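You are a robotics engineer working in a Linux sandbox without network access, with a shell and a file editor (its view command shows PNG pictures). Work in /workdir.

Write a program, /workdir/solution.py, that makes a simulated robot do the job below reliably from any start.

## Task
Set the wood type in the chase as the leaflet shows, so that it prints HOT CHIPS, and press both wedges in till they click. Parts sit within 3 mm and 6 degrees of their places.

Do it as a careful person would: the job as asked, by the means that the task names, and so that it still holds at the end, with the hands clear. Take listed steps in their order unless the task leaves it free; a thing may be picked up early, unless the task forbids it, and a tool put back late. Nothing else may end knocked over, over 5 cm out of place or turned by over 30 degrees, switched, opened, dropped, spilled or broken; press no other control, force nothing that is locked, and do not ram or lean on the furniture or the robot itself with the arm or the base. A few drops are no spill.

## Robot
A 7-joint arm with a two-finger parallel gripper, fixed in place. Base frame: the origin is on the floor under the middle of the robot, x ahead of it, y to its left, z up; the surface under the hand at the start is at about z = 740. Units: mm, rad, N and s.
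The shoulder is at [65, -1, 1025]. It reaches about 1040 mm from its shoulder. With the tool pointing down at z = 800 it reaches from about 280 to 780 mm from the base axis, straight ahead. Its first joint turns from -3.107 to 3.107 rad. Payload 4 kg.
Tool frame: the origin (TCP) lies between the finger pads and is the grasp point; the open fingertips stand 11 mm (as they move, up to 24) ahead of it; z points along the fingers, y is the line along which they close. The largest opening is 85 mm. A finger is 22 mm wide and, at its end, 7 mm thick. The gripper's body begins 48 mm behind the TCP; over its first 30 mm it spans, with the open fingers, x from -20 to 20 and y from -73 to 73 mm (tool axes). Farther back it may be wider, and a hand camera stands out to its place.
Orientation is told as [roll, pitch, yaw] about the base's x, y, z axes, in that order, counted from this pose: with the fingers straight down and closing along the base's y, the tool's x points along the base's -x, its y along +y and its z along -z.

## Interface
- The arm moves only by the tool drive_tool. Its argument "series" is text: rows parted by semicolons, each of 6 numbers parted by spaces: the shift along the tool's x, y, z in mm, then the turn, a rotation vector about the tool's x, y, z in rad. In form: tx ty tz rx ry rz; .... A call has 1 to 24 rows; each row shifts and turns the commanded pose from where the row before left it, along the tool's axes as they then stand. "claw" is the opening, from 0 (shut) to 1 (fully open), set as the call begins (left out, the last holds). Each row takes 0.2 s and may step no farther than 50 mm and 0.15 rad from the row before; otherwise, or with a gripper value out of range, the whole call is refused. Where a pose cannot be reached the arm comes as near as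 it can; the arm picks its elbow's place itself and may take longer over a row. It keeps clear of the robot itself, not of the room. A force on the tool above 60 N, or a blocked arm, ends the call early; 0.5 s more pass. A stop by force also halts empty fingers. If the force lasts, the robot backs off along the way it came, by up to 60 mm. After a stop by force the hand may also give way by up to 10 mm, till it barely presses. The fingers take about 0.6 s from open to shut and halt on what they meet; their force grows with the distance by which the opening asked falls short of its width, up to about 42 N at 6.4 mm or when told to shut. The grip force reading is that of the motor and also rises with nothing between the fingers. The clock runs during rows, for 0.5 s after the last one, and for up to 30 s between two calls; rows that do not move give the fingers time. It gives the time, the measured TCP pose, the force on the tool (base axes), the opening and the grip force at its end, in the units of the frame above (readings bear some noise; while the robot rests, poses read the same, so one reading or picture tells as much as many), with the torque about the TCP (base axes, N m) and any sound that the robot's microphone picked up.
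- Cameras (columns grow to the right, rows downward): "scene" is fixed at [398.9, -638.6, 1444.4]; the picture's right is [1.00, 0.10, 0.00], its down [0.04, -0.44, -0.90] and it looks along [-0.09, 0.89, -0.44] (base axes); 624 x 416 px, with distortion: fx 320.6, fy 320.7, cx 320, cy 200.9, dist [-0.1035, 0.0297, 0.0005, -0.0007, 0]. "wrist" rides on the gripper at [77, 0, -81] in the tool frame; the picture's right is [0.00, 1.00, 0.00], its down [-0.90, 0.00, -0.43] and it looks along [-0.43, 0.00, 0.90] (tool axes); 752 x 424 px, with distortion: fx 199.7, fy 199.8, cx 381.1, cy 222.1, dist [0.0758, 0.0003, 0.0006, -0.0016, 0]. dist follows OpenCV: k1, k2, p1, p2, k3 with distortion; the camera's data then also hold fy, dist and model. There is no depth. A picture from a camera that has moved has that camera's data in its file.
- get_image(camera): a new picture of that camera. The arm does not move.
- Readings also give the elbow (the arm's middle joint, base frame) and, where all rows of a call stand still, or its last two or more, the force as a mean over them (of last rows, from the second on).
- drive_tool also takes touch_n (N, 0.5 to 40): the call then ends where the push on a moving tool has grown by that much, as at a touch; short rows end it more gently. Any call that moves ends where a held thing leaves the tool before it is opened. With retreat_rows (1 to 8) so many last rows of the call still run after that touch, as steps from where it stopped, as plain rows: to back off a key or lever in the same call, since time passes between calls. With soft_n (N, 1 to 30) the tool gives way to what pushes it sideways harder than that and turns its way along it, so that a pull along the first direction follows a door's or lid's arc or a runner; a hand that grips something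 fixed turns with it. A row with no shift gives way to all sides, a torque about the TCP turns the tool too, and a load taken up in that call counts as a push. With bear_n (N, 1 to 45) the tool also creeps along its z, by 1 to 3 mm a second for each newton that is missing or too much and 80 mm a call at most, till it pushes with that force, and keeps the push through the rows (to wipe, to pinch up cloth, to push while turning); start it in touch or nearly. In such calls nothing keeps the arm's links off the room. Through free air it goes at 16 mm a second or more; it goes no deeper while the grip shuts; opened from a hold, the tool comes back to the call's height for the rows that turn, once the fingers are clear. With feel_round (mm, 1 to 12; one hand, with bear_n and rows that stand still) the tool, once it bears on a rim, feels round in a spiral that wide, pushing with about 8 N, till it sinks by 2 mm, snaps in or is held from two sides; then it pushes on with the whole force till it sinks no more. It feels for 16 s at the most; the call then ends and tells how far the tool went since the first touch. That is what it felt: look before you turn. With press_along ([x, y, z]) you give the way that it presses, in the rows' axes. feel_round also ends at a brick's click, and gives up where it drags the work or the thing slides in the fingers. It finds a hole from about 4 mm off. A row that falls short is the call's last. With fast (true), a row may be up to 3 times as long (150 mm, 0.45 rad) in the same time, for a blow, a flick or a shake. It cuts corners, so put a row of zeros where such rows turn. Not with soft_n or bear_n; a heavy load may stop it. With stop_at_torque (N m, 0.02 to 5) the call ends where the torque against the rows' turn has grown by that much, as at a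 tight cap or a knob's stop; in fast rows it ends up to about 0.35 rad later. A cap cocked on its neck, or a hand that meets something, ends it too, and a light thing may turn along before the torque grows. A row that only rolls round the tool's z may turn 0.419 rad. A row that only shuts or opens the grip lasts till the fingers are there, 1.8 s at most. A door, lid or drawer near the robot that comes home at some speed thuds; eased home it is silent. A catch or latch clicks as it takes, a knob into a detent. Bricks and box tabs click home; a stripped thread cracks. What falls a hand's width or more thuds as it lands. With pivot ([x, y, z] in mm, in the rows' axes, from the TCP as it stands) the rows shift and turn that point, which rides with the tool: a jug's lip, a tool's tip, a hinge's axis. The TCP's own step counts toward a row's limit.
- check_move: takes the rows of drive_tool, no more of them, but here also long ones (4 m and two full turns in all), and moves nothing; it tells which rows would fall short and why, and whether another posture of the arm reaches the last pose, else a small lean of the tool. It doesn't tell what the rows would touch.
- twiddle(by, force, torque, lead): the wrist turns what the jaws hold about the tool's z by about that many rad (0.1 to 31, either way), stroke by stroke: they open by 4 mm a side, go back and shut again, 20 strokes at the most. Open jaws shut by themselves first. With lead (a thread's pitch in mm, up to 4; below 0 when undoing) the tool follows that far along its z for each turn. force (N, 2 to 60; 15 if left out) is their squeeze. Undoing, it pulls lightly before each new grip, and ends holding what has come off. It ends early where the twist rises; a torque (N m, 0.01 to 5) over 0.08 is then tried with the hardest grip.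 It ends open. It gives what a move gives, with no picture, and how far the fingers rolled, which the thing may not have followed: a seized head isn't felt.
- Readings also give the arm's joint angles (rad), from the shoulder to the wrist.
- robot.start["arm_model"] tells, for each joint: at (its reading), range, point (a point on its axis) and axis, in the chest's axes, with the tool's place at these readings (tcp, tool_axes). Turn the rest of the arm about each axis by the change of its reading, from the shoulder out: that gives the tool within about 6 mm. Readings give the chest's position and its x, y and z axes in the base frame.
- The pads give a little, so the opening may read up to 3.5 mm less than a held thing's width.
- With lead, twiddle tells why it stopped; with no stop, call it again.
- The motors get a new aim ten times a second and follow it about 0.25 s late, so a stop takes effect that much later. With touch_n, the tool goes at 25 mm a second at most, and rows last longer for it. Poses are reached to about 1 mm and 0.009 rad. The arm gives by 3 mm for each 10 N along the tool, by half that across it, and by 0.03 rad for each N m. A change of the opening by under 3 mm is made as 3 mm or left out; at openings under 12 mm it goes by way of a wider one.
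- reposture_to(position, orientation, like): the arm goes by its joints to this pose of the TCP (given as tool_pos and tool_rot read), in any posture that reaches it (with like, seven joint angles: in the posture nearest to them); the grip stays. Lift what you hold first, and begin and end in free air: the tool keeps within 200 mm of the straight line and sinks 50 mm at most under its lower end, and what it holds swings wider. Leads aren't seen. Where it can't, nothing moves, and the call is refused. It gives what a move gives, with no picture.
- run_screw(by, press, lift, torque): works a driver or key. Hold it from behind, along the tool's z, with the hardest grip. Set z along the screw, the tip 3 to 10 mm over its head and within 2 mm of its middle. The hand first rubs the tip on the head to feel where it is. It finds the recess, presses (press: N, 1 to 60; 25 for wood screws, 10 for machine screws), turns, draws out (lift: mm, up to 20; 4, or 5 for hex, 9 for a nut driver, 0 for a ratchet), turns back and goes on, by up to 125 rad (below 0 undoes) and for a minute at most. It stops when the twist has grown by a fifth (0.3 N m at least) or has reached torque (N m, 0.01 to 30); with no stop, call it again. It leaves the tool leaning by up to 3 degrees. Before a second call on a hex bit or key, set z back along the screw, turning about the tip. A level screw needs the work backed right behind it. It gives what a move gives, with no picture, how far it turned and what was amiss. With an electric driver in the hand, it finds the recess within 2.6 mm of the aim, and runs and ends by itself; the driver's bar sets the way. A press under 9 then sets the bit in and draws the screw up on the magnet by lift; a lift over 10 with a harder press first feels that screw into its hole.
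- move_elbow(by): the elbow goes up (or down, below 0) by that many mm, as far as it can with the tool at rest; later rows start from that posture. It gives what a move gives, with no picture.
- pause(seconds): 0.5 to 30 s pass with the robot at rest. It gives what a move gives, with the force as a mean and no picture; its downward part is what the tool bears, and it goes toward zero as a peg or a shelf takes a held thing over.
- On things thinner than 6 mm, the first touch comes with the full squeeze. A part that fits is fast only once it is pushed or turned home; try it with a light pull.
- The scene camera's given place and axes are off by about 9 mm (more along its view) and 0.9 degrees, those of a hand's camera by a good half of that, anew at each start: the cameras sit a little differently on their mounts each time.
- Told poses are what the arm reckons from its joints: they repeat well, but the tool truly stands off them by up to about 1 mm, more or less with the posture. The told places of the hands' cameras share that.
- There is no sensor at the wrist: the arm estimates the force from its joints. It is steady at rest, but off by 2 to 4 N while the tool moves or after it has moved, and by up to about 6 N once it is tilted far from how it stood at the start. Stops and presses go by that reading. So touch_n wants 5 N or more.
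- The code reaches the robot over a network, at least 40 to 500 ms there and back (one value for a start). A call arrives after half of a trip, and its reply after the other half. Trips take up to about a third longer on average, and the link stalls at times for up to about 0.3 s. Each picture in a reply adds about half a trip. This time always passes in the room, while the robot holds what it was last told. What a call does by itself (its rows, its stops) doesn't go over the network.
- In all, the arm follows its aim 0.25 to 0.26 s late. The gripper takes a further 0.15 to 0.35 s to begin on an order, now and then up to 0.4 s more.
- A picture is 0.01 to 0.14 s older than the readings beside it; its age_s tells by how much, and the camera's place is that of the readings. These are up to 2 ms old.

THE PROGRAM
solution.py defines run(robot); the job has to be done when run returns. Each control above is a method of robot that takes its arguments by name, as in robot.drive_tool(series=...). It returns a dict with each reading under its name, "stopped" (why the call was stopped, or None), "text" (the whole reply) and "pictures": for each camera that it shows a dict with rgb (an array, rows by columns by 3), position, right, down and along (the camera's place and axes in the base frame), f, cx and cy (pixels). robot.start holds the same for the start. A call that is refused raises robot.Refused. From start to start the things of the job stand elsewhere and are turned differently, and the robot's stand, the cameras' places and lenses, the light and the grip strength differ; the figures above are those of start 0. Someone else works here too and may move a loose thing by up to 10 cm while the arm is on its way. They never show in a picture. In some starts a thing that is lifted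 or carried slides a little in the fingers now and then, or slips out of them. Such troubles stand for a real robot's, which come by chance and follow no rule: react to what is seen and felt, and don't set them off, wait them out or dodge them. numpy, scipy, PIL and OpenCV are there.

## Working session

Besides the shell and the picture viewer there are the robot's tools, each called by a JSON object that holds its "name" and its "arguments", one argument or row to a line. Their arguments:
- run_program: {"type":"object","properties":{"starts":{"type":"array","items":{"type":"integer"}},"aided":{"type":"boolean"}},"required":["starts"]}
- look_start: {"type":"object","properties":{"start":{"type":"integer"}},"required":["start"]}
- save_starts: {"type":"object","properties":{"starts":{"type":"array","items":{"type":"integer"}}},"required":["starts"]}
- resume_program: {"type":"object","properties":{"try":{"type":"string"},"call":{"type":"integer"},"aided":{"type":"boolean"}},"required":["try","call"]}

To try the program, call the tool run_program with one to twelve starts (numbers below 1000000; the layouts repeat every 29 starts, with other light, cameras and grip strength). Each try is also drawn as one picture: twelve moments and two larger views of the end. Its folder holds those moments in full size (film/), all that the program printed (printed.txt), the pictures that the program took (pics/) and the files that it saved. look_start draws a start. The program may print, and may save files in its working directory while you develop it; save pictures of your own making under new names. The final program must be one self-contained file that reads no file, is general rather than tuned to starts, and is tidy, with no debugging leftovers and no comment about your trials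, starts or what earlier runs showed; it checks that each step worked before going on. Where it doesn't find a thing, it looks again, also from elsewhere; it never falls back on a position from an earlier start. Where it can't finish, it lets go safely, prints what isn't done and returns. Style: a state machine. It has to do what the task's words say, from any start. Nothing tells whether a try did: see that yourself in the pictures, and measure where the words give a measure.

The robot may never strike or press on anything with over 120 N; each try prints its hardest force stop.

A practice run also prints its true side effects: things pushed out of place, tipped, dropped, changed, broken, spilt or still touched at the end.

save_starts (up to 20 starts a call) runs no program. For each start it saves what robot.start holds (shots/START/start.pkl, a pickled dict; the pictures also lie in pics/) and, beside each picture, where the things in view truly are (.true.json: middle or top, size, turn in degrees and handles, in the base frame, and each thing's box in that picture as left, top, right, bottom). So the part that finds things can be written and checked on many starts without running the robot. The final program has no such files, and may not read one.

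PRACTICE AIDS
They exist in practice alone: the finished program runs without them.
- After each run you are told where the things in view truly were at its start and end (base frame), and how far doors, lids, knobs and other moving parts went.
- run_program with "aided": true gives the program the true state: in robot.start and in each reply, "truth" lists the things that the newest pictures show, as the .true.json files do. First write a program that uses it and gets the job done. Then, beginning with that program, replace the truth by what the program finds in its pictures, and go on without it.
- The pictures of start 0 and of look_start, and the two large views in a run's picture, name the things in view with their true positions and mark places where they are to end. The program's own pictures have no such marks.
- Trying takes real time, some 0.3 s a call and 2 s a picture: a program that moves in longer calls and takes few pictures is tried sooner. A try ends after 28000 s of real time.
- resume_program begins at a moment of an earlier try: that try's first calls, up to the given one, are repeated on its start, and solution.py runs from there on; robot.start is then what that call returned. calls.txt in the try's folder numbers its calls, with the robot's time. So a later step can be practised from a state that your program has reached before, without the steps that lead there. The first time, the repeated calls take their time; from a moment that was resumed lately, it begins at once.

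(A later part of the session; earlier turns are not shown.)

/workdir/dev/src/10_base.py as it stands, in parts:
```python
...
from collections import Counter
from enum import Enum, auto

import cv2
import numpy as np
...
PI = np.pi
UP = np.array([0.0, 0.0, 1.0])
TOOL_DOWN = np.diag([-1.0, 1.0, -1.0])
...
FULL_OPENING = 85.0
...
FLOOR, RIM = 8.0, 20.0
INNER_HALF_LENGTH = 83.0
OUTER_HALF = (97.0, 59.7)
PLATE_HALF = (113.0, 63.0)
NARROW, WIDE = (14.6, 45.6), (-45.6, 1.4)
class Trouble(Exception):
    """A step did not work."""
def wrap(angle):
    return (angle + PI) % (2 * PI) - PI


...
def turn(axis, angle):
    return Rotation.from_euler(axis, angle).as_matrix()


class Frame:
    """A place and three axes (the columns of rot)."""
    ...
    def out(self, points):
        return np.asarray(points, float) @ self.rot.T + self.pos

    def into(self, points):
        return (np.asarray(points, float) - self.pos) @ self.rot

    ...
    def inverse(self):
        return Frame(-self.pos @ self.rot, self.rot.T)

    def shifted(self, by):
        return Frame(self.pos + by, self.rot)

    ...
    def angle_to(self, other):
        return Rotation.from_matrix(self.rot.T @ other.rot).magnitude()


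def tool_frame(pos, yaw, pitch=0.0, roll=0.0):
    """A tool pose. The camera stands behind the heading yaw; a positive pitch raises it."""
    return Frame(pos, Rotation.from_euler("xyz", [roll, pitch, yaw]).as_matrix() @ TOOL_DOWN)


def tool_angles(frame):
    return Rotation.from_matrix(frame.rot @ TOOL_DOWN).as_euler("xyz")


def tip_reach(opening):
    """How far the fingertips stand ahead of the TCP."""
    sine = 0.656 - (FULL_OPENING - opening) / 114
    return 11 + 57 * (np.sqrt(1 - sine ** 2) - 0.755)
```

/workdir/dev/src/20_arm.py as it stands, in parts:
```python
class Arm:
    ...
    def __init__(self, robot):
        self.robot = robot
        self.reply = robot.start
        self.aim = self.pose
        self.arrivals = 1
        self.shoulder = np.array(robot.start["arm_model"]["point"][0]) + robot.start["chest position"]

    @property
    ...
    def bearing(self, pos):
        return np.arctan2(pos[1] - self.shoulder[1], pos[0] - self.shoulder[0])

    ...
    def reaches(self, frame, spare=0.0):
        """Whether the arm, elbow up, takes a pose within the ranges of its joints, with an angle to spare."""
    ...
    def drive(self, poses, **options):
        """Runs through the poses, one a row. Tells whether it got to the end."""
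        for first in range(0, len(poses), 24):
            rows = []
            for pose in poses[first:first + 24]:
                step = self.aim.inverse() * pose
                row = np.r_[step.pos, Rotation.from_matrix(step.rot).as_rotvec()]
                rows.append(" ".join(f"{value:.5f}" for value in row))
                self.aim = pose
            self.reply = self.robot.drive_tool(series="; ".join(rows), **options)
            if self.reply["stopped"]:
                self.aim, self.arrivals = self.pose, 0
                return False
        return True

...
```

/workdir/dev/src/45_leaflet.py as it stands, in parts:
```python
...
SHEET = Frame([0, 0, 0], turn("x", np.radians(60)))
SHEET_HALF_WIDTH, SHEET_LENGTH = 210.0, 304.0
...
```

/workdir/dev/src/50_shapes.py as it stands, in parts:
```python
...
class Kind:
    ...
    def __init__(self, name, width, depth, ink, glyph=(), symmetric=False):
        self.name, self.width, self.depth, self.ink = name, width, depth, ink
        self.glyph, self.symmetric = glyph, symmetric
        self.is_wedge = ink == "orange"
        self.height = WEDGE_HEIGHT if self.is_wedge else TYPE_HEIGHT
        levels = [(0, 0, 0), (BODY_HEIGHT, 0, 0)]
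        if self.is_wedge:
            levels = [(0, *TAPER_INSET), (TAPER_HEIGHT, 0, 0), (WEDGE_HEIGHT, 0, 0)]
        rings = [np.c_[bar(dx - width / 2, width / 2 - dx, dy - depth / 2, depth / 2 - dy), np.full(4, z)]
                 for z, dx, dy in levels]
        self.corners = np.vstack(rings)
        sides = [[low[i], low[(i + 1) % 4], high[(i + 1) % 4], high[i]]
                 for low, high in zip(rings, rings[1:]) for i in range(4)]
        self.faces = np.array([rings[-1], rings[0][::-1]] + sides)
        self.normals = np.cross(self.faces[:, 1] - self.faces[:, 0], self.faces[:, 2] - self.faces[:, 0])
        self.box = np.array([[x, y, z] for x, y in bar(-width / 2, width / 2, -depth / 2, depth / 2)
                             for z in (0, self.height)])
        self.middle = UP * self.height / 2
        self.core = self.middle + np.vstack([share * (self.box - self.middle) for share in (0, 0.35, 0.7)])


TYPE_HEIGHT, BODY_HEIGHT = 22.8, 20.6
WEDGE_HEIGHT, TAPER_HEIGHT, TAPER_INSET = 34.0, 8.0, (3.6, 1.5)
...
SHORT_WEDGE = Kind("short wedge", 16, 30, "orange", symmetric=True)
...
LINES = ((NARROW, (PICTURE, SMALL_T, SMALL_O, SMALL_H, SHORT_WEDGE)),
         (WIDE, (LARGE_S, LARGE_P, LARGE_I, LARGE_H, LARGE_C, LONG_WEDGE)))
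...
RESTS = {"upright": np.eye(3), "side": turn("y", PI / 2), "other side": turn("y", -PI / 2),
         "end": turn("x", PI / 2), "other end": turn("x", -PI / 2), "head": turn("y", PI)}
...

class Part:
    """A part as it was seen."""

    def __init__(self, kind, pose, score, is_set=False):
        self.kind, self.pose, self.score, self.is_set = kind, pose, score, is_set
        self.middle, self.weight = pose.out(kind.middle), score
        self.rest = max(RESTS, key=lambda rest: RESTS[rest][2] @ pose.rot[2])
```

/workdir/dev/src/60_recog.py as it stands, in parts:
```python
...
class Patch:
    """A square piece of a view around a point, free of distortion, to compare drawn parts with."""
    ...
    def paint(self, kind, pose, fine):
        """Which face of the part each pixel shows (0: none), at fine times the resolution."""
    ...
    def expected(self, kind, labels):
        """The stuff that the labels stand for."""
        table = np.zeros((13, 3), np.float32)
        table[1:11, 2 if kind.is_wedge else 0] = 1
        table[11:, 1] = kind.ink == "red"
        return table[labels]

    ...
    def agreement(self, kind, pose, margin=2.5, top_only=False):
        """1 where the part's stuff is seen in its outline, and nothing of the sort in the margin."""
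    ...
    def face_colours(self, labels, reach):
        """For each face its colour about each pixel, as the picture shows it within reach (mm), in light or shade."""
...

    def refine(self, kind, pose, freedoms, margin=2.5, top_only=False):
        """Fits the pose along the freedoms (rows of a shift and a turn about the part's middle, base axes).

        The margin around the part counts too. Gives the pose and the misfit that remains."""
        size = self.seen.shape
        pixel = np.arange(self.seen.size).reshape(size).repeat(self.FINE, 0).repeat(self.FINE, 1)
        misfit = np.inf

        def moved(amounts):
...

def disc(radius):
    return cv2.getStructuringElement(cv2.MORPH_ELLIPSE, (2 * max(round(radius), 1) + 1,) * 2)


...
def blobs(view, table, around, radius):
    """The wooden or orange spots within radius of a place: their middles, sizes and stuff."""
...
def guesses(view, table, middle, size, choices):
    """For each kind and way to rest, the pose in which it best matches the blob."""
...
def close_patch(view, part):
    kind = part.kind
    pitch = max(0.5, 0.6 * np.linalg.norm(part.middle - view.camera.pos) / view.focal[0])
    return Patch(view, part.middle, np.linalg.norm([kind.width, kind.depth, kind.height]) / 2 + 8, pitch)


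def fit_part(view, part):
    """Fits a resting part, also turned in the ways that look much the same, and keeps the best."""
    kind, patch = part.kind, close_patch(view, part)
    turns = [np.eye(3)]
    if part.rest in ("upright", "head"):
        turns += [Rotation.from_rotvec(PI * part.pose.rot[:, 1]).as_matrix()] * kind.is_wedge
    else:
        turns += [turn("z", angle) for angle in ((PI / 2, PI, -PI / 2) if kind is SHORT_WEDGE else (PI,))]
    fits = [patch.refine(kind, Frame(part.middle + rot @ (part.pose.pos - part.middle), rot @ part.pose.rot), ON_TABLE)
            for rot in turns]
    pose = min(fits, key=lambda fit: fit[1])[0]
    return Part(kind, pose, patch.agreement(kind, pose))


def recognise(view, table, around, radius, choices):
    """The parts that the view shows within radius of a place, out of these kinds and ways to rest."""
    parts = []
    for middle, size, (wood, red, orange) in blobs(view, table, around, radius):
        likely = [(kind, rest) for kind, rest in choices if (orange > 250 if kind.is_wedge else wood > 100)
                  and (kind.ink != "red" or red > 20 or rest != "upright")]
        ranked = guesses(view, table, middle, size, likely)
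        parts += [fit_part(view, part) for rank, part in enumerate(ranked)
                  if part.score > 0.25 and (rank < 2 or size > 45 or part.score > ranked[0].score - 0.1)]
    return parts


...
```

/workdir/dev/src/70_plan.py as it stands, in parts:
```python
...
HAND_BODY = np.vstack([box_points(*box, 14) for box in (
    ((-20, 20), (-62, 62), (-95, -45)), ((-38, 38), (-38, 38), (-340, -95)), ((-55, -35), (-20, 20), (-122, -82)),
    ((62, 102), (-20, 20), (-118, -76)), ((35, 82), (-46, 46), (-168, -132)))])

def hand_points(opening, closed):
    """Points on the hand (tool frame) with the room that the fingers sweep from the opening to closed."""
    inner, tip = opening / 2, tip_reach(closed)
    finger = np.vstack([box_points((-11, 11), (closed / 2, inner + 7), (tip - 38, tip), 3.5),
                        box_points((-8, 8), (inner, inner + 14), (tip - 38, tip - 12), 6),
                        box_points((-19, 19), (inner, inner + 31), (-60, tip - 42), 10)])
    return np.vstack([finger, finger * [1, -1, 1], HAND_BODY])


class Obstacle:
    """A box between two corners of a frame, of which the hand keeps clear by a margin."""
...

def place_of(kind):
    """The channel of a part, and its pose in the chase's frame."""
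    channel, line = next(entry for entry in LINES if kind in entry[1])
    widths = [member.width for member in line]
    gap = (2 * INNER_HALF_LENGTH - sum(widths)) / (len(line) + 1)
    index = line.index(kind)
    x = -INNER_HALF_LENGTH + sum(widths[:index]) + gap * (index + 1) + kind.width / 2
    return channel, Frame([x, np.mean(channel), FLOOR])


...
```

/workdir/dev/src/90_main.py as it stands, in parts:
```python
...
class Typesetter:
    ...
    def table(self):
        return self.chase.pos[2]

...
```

View /workdir/runs/009_start14/film.png

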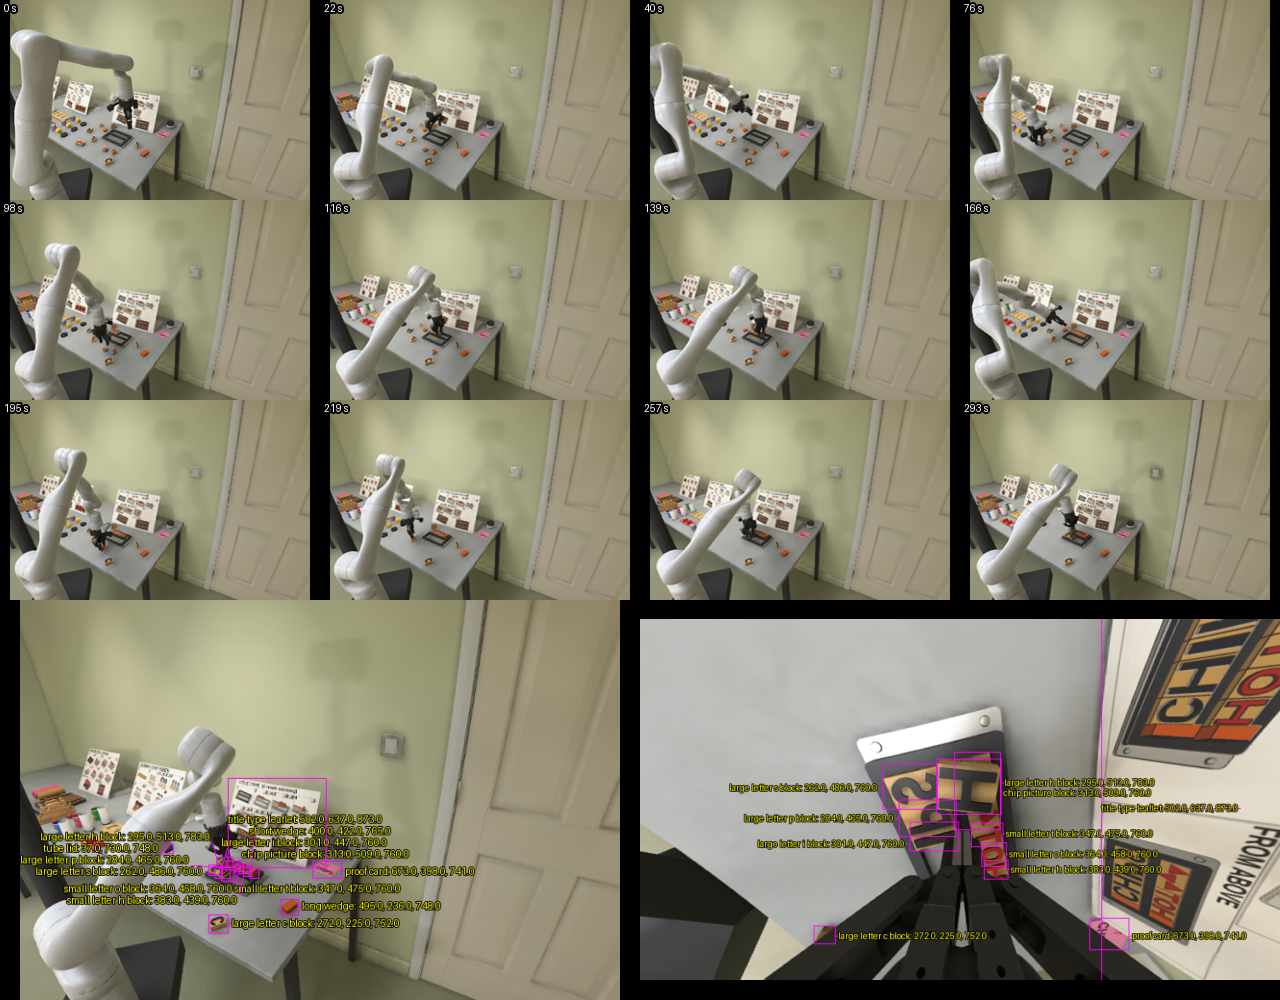

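```bash
cd /workdir/dev; python3 - <<'E'
p='src/60_recog.py'; s=open(p).read()
i=s.index('    def refine'); j=s.index('def disc')
s=s[:i]+'''    def compare(self, kind, pose, probes, smear, reach, margin, top_only):
        """What the picture has more than the drawn part, and how the drawing changes across each pair of probe poses."""
        size = self.seen.shape
        labels = self.paint(kind, pose, self.FINE)
        window = self.window(labels[1::3, 1::3], margin + smear, top_only) & self.seen
        if (window & (labels[1::3, 1::3] > 0)).sum() < 30:
            return np.ones(1), np.zeros((len(probes), 1))
        colours = self.face_colours(labels, reach)
        pixel = np.arange(self.seen.size).reshape(size).repeat(self.FINE, 0).repeat(self.FINE, 1)

        def draw(pose):
            fine = colours.take(self.paint(kind, pose, self.FINE).astype(np.int32) * self.seen.size + pixel, 0)
            image = cv2.resize(fine, size, interpolation=cv2.INTER_AREA)
            return cv2.GaussianBlur(image, (0, 0), np.hypot(self.blur, smear / self.pitch))[window]

        miss = (cv2.GaussianBlur(self.colour, (0, 0), smear / self.pitch) if smear else self.colour)[window] - draw(pose)
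        weight = 1 / np.sqrt(1 + (miss ** 2).sum(1, keepdims=True) / 0.1 ** 2)
        return (miss * weight).ravel(), np.array([((draw(a) - draw(b)) * weight).ravel() for a, b in probes])


ANY_WAY = np.eye(6)
ON_LEVEL = ANY_WAY[[0, 1, 5]]


def moved(kind, pose, by):
    """A pose after a shift (mm) and a turn about the part's middle (twentieths of a rad), in base axes."""
    rot = Rotation.from_rotvec(np.asarray(by[3:]) / 20).as_matrix()
    middle = pose.out(kind.middle)
    return Frame(middle + by[:3] + rot @ (pose.pos - middle), rot @ pose.rot)


def refine(patches, kind, pose, freedoms, margin=2.5, top_only=False):
    """Fits a part's pose to the patches along the freedoms. Gives the pose and the misfit that remains."""
    for smear, reach in ((1.5, 25), (1.5, 12), (0.8, 8), (0.8, 5), (0, 4), (0, 4)):
        probes = [(moved(kind, pose, way / 2), moved(kind, pose, -way / 2)) for way in freedoms]
        miss, slopes = map(np.hstack, zip(*(patch.compare(kind, pose, probes, smear, reach, margin, top_only)
                                            for patch in patches)))
        step = np.linalg.solve(slopes @ slopes.T + 1e-3 * np.eye(len(freedoms)), slopes @ miss)
        pose = moved(kind, pose, np.clip(1.4 * step, -2, 2) @ freedoms)
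    return pose, (miss ** 2).mean()


'''+s[j:]
i=s.index('def fit_part'); j=s.index('def recognise')
s=s[:i]+'''def lookalikes(kind, pose):
    """A part's pose and, for a wedge, those that differ from it only in where the thin end is."""
    turns = [np.zeros(3)] + [PI * pose.rot[:, 1]] * kind.is_wedge
    if kind is SHORT_WEDGE and abs(pose.rot[2, 0]) > 0.7:
        turns += [PI / 2 * pose.rot[:, 0], -PI / 2 * pose.rot[:, 0]]
    return [moved(kind, pose, np.r_[0, 0, 0, 20 * angles]) for angles in turns]


def fit_part(view, part):
    """Fits a part that rests on the table."""
    kind, patch = part.kind, close_patch(view, part)
    pose = min((refine([patch], kind, start, ON_LEVEL) for start in lookalikes(kind, part.pose)), key=lambda fit: fit[1])[0]
    return Part(kind, pose, patch.agreement(kind, pose))


'''+s[j:]
s=s.replace('''def recognise(view, table, around, radius, choices):
    """The parts that the view shows within radius of a place, out of these kinds and ways to rest."""
    parts = []
    for middle, size, (wood, red, orange) in blobs(view, table, around, radius):
        likely = [(kind, rest) for kind, rest in choices if (orange > 250 if kind.is_wedge else wood > 100)
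                  and (kind.ink != "red" or red > 20 or rest != "upright")]
        ranked = guesses(view, table, middle, size, likely)
''','''def recognise(view, table, around, radius, kinds):
    """The parts of these kinds that the view shows on the table, in their usual rests, within radius of a place."""
    parts = []
    for middle, size, (wood, red, orange) in blobs(view, table, around, radius):
        choices = [(kind, rest) for kind in kinds for rest in kind.usual_rests
                   if (orange > 250 if kind.is_wedge else wood > 100) and (kind.ink != "red" or red > 20)]
        ranked = guesses(view, table, middle, size, choices)
''')
s+='''

class PoseSearch:
    """Looks in several views for a part that may lie in any pose, also on the chase or on known parts."""

    PITCH = 1.5

    def __init__(self, views, kind, known, centre, span, table):
        self.kind, self.centre = kind, centre
        radius = np.linalg.norm(kind.box[0] - kind.middle) + 3
        steps = np.arange(-span, span + 1, max(1.5, span / 20))
        self.places = centre + np.stack(np.meshgrid(steps, steps, steps), -1).reshape(-1, len(steps), 3)
        self.places = self.places[(abs(self.places[..., 2] - table - 38) < 33).any(1)]
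        self.possible = abs(self.places[..., 2] - table - 38) < 33
        self.layers = []
        for view in views:
            patch, model = (Patch(view, centre, half, self.PITCH) for half in (radius + 1.5 * span, radius))
            without = np.zeros_like(patch.stuff)
            for part in sorted(known, key=lambda part: -np.linalg.norm(part.middle - patch.eye)):
                labels = patch.paint(part.kind, part.pose, 1)
                without[labels > 0] = patch.expected(part.kind, labels)[labels > 0]
            errors = [((patch.stuff - stuff) ** 2).sum(2) * patch.seen
                      for stuff in (without, *patch.expected(kind, np.array([1, Patch.GLYPH])))]
            local = patch.frame.into(self.places)
            pixels = local[..., :2] * patch.distance / (patch.distance + local[..., 2:]) / self.PITCH
            self.layers.append((model, np.dstack([errors[0] - errors[1], errors[0] - errors[2]]),
                                (pixels + patch.radius - model.radius).astype(np.float32)))

    def place(self, rot):
        """The part so turned, at the place where it explains the most. Its score is that area."""
        pose = Frame(self.centre - rot @ self.kind.middle, rot)
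        total = np.zeros(self.possible.shape)
        for model, gains, pixels in self.layers:
            labels = model.paint(self.kind, pose, 1)
            drawn = np.dstack([(labels > 0) & (labels < Patch.GLYPH), labels >= Patch.GLYPH]).astype(np.float32)
            total += cv2.remap(cv2.matchTemplate(gains, drawn, cv2.TM_CCORR), pixels, None, cv2.INTER_LINEAR)
        best = np.unravel_index(np.where(self.possible, total, -np.inf).argmax(), total.shape)
        return Part(self.kind, pose.shifted(self.places[best] - self.centre), total[best] * self.PITCH ** 2 / len(self.layers))

    def climb(self, part):
        """Turns a guess in ever smaller steps while that explains more."""
        for angle in (0.2, 0.2, 0.1, 0.1, 0.05):
            for axis in np.vstack([np.eye(3), -np.eye(3)]):
                part = max(part, self.place(Rotation.from_rotvec(angle * axis).as_matrix() @ part.pose.rot),
                           key=lambda part: part.score)
        return part


def find_anywhere(views, kind, known, around, table):
    """The part of a kind that lies anyhow near a place. Its score is its mean agreement with the views."""
    centre = np.array([*around[:2], table + 25])
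    for span, count in ((90, 4), (12, 20)):
        search = PoseSearch(views, kind, known, centre, span, table)
        ranked = sorted((search.place(turn("z", yaw) @ turn("x", roll) @ first)
                         for first in (np.eye(3), turn("z", PI / 2), turn("y", PI / 2))
                         for roll in np.arange(count) * 2 * PI / count
                         for yaw in np.arange(max(count, 12)) * 2 * PI / max(count, 12)), key=lambda part: -part.score)
        centre = ranked[0].middle
    best = max((search.climb(part) for part in ranked[:8]), key=lambda part: part.score)
    patches = [close_patch(view, best) for view in views]
    pose = min((refine(patches, kind, start, ANY_WAY) for start in lookalikes(kind, best.pose)), key=lambda fit: fit[1])[0]
    part = Part(kind, pose, np.mean([patch.agreement(kind, pose, margin=-1) for patch in patches]))
    part.area = best.score
    return part
'''
open(p,'w').write(s)

p='src/50_shapes.py'; s=open(p).read()
s=s.replace('''        self.height = WEDGE_HEIGHT''','''        self.usual_rests = ("side", "upright") if self.is_wedge else ("upright",)
        self.height = WEDGE_HEIGHT''')
i=s.index('class Part:')
s=s[:i]+'''class Part:
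    """A part as it was seen."""

    def __init__(self, kind, pose, score):
        self.kind, self.pose, self.score, self.weight = kind, pose, score, score
        self.middle, self.corners = pose.out(kind.middle), pose.out(kind.box)
        self.rest = max(RESTS, key=lambda rest: RESTS[rest][2] @ pose.rot[2])

    def lies_flat(self, height):
        """Whether it rests on a face at this height."""
        return np.abs(self.pose.rot[2]).max() > 0.99 and abs(self.corners[:, 2].min() - height) < 4

    def is_usual(self, table):
        return self.lies_flat(table) and self.rest.replace("other ", "") in self.kind.usual_rests

    def levelled(self):
        """The least turn that brings it flat on a face."""
        up = self.pose.rot @ RESTS[self.rest][2]
        axis = np.cross(up, UP)
        return Rotation.from_rotvec(axis / np.sinc(np.arccos(min(up[2], 1)) / PI)).as_matrix()
'''
open(p,'w').write(s)

p='src/70_plan.py'; s=open(p).read()
i=s.index('def place_of')
s=s[:i]+'''def chase_obstacles(chase):
    (outer_x, outer_y), inner = OUTER_HALF, INNER_HALF_LENGTH
    walls = [((-outer_x, low), (outer_x, high)) for low, high in ((-outer_y, WIDE[0]), (WIDE[1], NARROW[0]), (NARROW[1], outer_y))]
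    walls += [((-outer_x, -outer_y), (-inner, outer_y)), ((inner, -outer_y), (outer_x, outer_y))]
    return [Obstacle(chase, [-PLATE_HALF[0], -PLATE_HALF[1], -20], [*PLATE_HALF, FLOOR], 0.5),
            *(Obstacle(chase, [*low, 0], [*high, RIM]) for low, high in walls)]


def place_of(kind):
    """The channel of a part, and its pose in the chase's frame."""
    channel, line = next(entry for entry in LINES if kind in entry[1])
    widths = [member.width for member in line]
    gap = (2 * INNER_HALF_LENGTH - sum(widths)) / len(line)
    index = line.index(kind)
    x = -INNER_HALF_LENGTH + sum(widths[:index]) + gap * (index + 1) + kind.width / 2
    return channel, Frame([x, np.mean(channel), FLOOR])


class Grasp:
    """A tool pose at which the fingers close on a part along a line, and what the part is taken for.

    The fingertips go down its sides by a depth, and the hand leans about the line by a pitch."""

    SLACK, HOVER = 9.0, 42.0
    CHASE_DEPTH = TYPE_HEIGHT - (RIM - FLOOR) - 1.3

    def __init__(self, part, purpose, across, pitch, depth):
        self.part, self.purpose, self.pitch, self.depth = part, purpose, pitch, depth
        self.yaw = np.arctan2(across[1], across[0]) - PI / 2
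        axes = turn("z", self.yaw) @ turn("x", np.arcsin(across[2]))
        ahead, _, up = axes.T
        self.width = np.ptp(part.corners @ across)
        self.opening = min(self.width + self.SLACK, FULL_OPENING)
        to_top = ((part.kind.box.max(0) - part.kind.middle) / (np.abs(up @ part.pose.rot) + 1e-6)).min()
        to_bottom = ((part.middle - part.corners) @ up).max() - 3 - 11 * abs(np.sin(pitch))
        tips = part.middle - up * min(depth - to_top, to_bottom) - ahead * 5 * np.sin(pitch)
        self.tool = Frame(tips, axes @ turn("y", pitch) @ TOOL_DOWN) * Frame(-UP * tip_reach(self.width))
        self.held = self.tool.inverse() * part.pose
        self.above = self.tool.shifted(UP * self.HOVER)


class Planner:
    """Chooses grasps and places on the table that leave the hand room."""

    ENOUGH, AMPLE = 1.5, 8.0

    def __init__(self, arm, chase, leaflet, loose, placed, failed):
        self.arm, self.chase, self.table, self.loose, self.failed = arm, chase, chase.pos[2], loose, failed
        self.fixed = chase_obstacles(chase)
        self.fixed.append(Obstacle(leaflet * SHEET, [-SHEET_HALF_WIDTH, 0, -150], [SHEET_HALF_WIDTH, SHEET_LENGTH, 0], 6))
        self.movable = {part.kind: Obstacle(part.pose, part.kind.box.min(0), part.kind.box.max(0))
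                        for part in [*loose.values(), *placed.values()]}

    def gaps(self, points, kind):
        others = [obstacle for other, obstacle in self.movable.items() if other is not kind]
        return np.min([obstacle.gaps(points) for obstacle in self.fixed + others], 0)

    def room(self, tool, grasp):
        """How far the opened hand keeps from other things, and its body from the table."""
        fingers, body = tool.out(finger_points(round(grasp.opening), round(grasp.width))), tool.out(HAND_BODY)
        if fingers[:, 2].min() < self.table + 1:
            return -np.inf
        return min(self.gaps(np.vstack([fingers, body]), grasp.part.kind).min(), body[:, 2].min() - self.table - 6, self.AMPLE)

    def onward_grasps(self, part):
        """The grasps that take a part from the table into the chase, or tip it a quarter turn towards upright."""
        if not part.lies_flat(self.table):
            return []
        _, across, top = (part.levelled() @ part.pose.rot).T
        if part.rest == "upright":
            return [Grasp(part, "insert", sign * across, 0.0, 14 if part.kind.is_wedge else Grasp.CHASE_DEPTH) for sign in (1, -1)]
        lines = [across, -across] if part.rest == "head" else [np.cross(UP, top)]
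        return [Grasp(part, "tip", line, pitch, 18) for line in lines for pitch in (0.95, 0.85)]

    def shifting_grasps(self, part):
        return [Grasp(part, "shift", across, pitch, depth)
                for across in np.vstack([part.pose.rot.T, -part.pose.rot.T]) if abs(across[2]) < 0.6
                for pitch in (0, 0.15, -0.15, 0.3, -0.3, 0.45, 0.6, 0.75, 0.9)
                for depth in ((18,) if part.lies_flat(self.table) else (18, 13, 9, 6))]

    def best(self, grasps, least):
        """The grasp in reach that is rated best, among those with the least room that is asked."""
        rated = []
        for grasp in grasps:
            if self.arm.reaches(grasp.tool) and self.arm.reaches(grasp.above):
                room = min(self.room(grasp.tool, grasp), self.room(grasp.above, grasp))
                room -= 4 * sum(np.linalg.norm(tool.pos - grasp.tool.pos) < 3 and tool.angle_to(grasp.tool) < 0.5
                                for tool in self.failed)
                turning = abs(wrap(grasp.yaw - tool_angles(self.arm.aim)[2]))
                leaning = np.arccos(-grasp.tool.rot[2, 2].clip(-1, 1)) * (grasp.purpose == "shift")
                if room >= least:
                    rated.append((room + 0.9 * grasp.depth - 4 * leaning - 0.4 * turning, grasp))
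        return max(rated, key=lambda entry: entry[0])[1] if rated else None

    def own_grasp(self, part, least):
        return self.best(self.onward_grasps(part), least) or self.best(self.shifting_grasps(part), least)

    def grasp_for(self, kind):
        """The next grasp that brings a part on: of the part itself, or of a neighbour that is in the way."""
        part = self.loose[kind]
        near = [other for other in self.loose.values() if other is not part and np.linalg.norm(other.middle - part.middle) < 130]
        for least in (self.ENOUGH, -1, -5):
            grasp = self.own_grasp(part, least)
            for other in near:
                obstacle = self.movable.pop(other.kind)
                if not grasp and self.own_grasp(part, least + 1):
                    grasp = self.best(self.shifting_grasps(other), least)
                self.movable[other.kind] = obstacle
            if grasp:
                return grasp
        raise Trouble(f"the {kind.name} can't be reached")

    def free_place(self, grasp):
        """The tool pose that sets the held part on the table where it can be taken for its next step."""
        kind = grasp.part.kind
        axis = grasp.held.rot[:, np.abs(grasp.held.rot[1]).argmin()]
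        pitches = (np.arctan2(axis[0], -axis[2]) + 0.7) % (PI / 2) - 0.7 + np.array([0, PI / 2])
        pitch = pitches[np.abs(pitches - grasp.pitch + PI / 2 * (grasp.purpose == "tip")).argmin()]
        spots = np.array([[x, y, 0] for x in range(-300, 301, 30) for y in range(-165, 36, 25)], float)
        free = self.gaps(self.chase.out(spots + 10 * UP), kind)
        liking = np.minimum(free, 75) - 0.08 * np.linalg.norm(spots - [0, -125, 0], axis=1)
        best = (-np.inf, None)
        for spot in self.chase.out(spots[np.argsort(-liking)[:120]]):
            if any(np.linalg.norm((tool.pos - spot)[:2]) < 50 for tool in self.failed):
                continue
            for swing in (0.5, -0.5, 0.75, -0.75, 0.25, -0.25, 1.0, 0.625, -0.625, 0.375, -0.375):
                tool = tool_frame([0, 0, 0], self.arm.bearing(spot) + swing * PI, pitch)
                part = Part(kind, tool * grasp.held, 1.0)
                shift = spot - part.middle * [1, 1, 0] - UP * part.corners[:, 2].min()
                tool, part = tool.shifted(shift), Part(kind, part.pose.shifted(shift), 1.0)
                if not (self.arm.reaches(tool) and self.arm.reaches(tool.shifted(UP * 70))):
                    continue
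                room = min(self.room(tool, grasp), self.gaps(part.corners, kind).min() - 12)
                if room > best[0]:
                    onward = [self.room(step.tool, step) for step in self.onward_grasps(part)
                              if self.arm.reaches(step.tool, 0.08) and self.arm.reaches(step.above, 0.08)]
                    best = max(best, (min(room, max(onward + [0.0])), tool), key=lambda entry: entry[0])
                if best[0] >= self.AMPLE - 1:
                    return best[1]
        if best[0] < 0:
            raise Trouble(f"there is no room to set the {kind.name} down")
        return best[1]
'''
s=s.replace('''def hand_points(opening, closed):
    """Points on the hand (tool frame) with the room that the fingers sweep from the opening to closed."""''','''@cache
def finger_points(opening, closed):
    """Points around the room that the fingers sweep from the opening to closed (tool frame)."""''')
s=s.replace("return np.vstack([finger, finger * [1, -1, 1], HAND_BODY])","return np.vstack([finger, finger * [1, -1, 1]])")
open(p,'w').write(s)
p='src/10_base.py'; s=open(p).read()
s=s.replace("from enum import Enum, auto\n","from enum import Enum, auto\nfrom functools import cache\n")
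open(p,'w').write(s)
p='src/20_arm.py'; s=open(p).read()
s=s.replace("        self.arrivals = 1\n","        self.arrivals = 1\n        self.clicks = 0\n",1)
s=s.replace("""            if self.reply["stopped"]:""","""            self.clicks += any(sound in str(self.reply.get("heard")) for sound in ("snap", "click"))
            if self.reply["stopped"]:""",1)
open(p,'w').write(s)
E
python3 -V; python3 -c "
import numpy as np
exec(open('src/10_base.py').read())
for p in (0,.3,-.5):
    f=tool_frame([0,0,0],.7,p); a=f.rot.T@UP; print(p,np.arctan2(a[0],-a[2]))
"
```

```text
Python 3.13.15
0 0.0
0.3 0.30000000000000004
-0.5 -0.5
```

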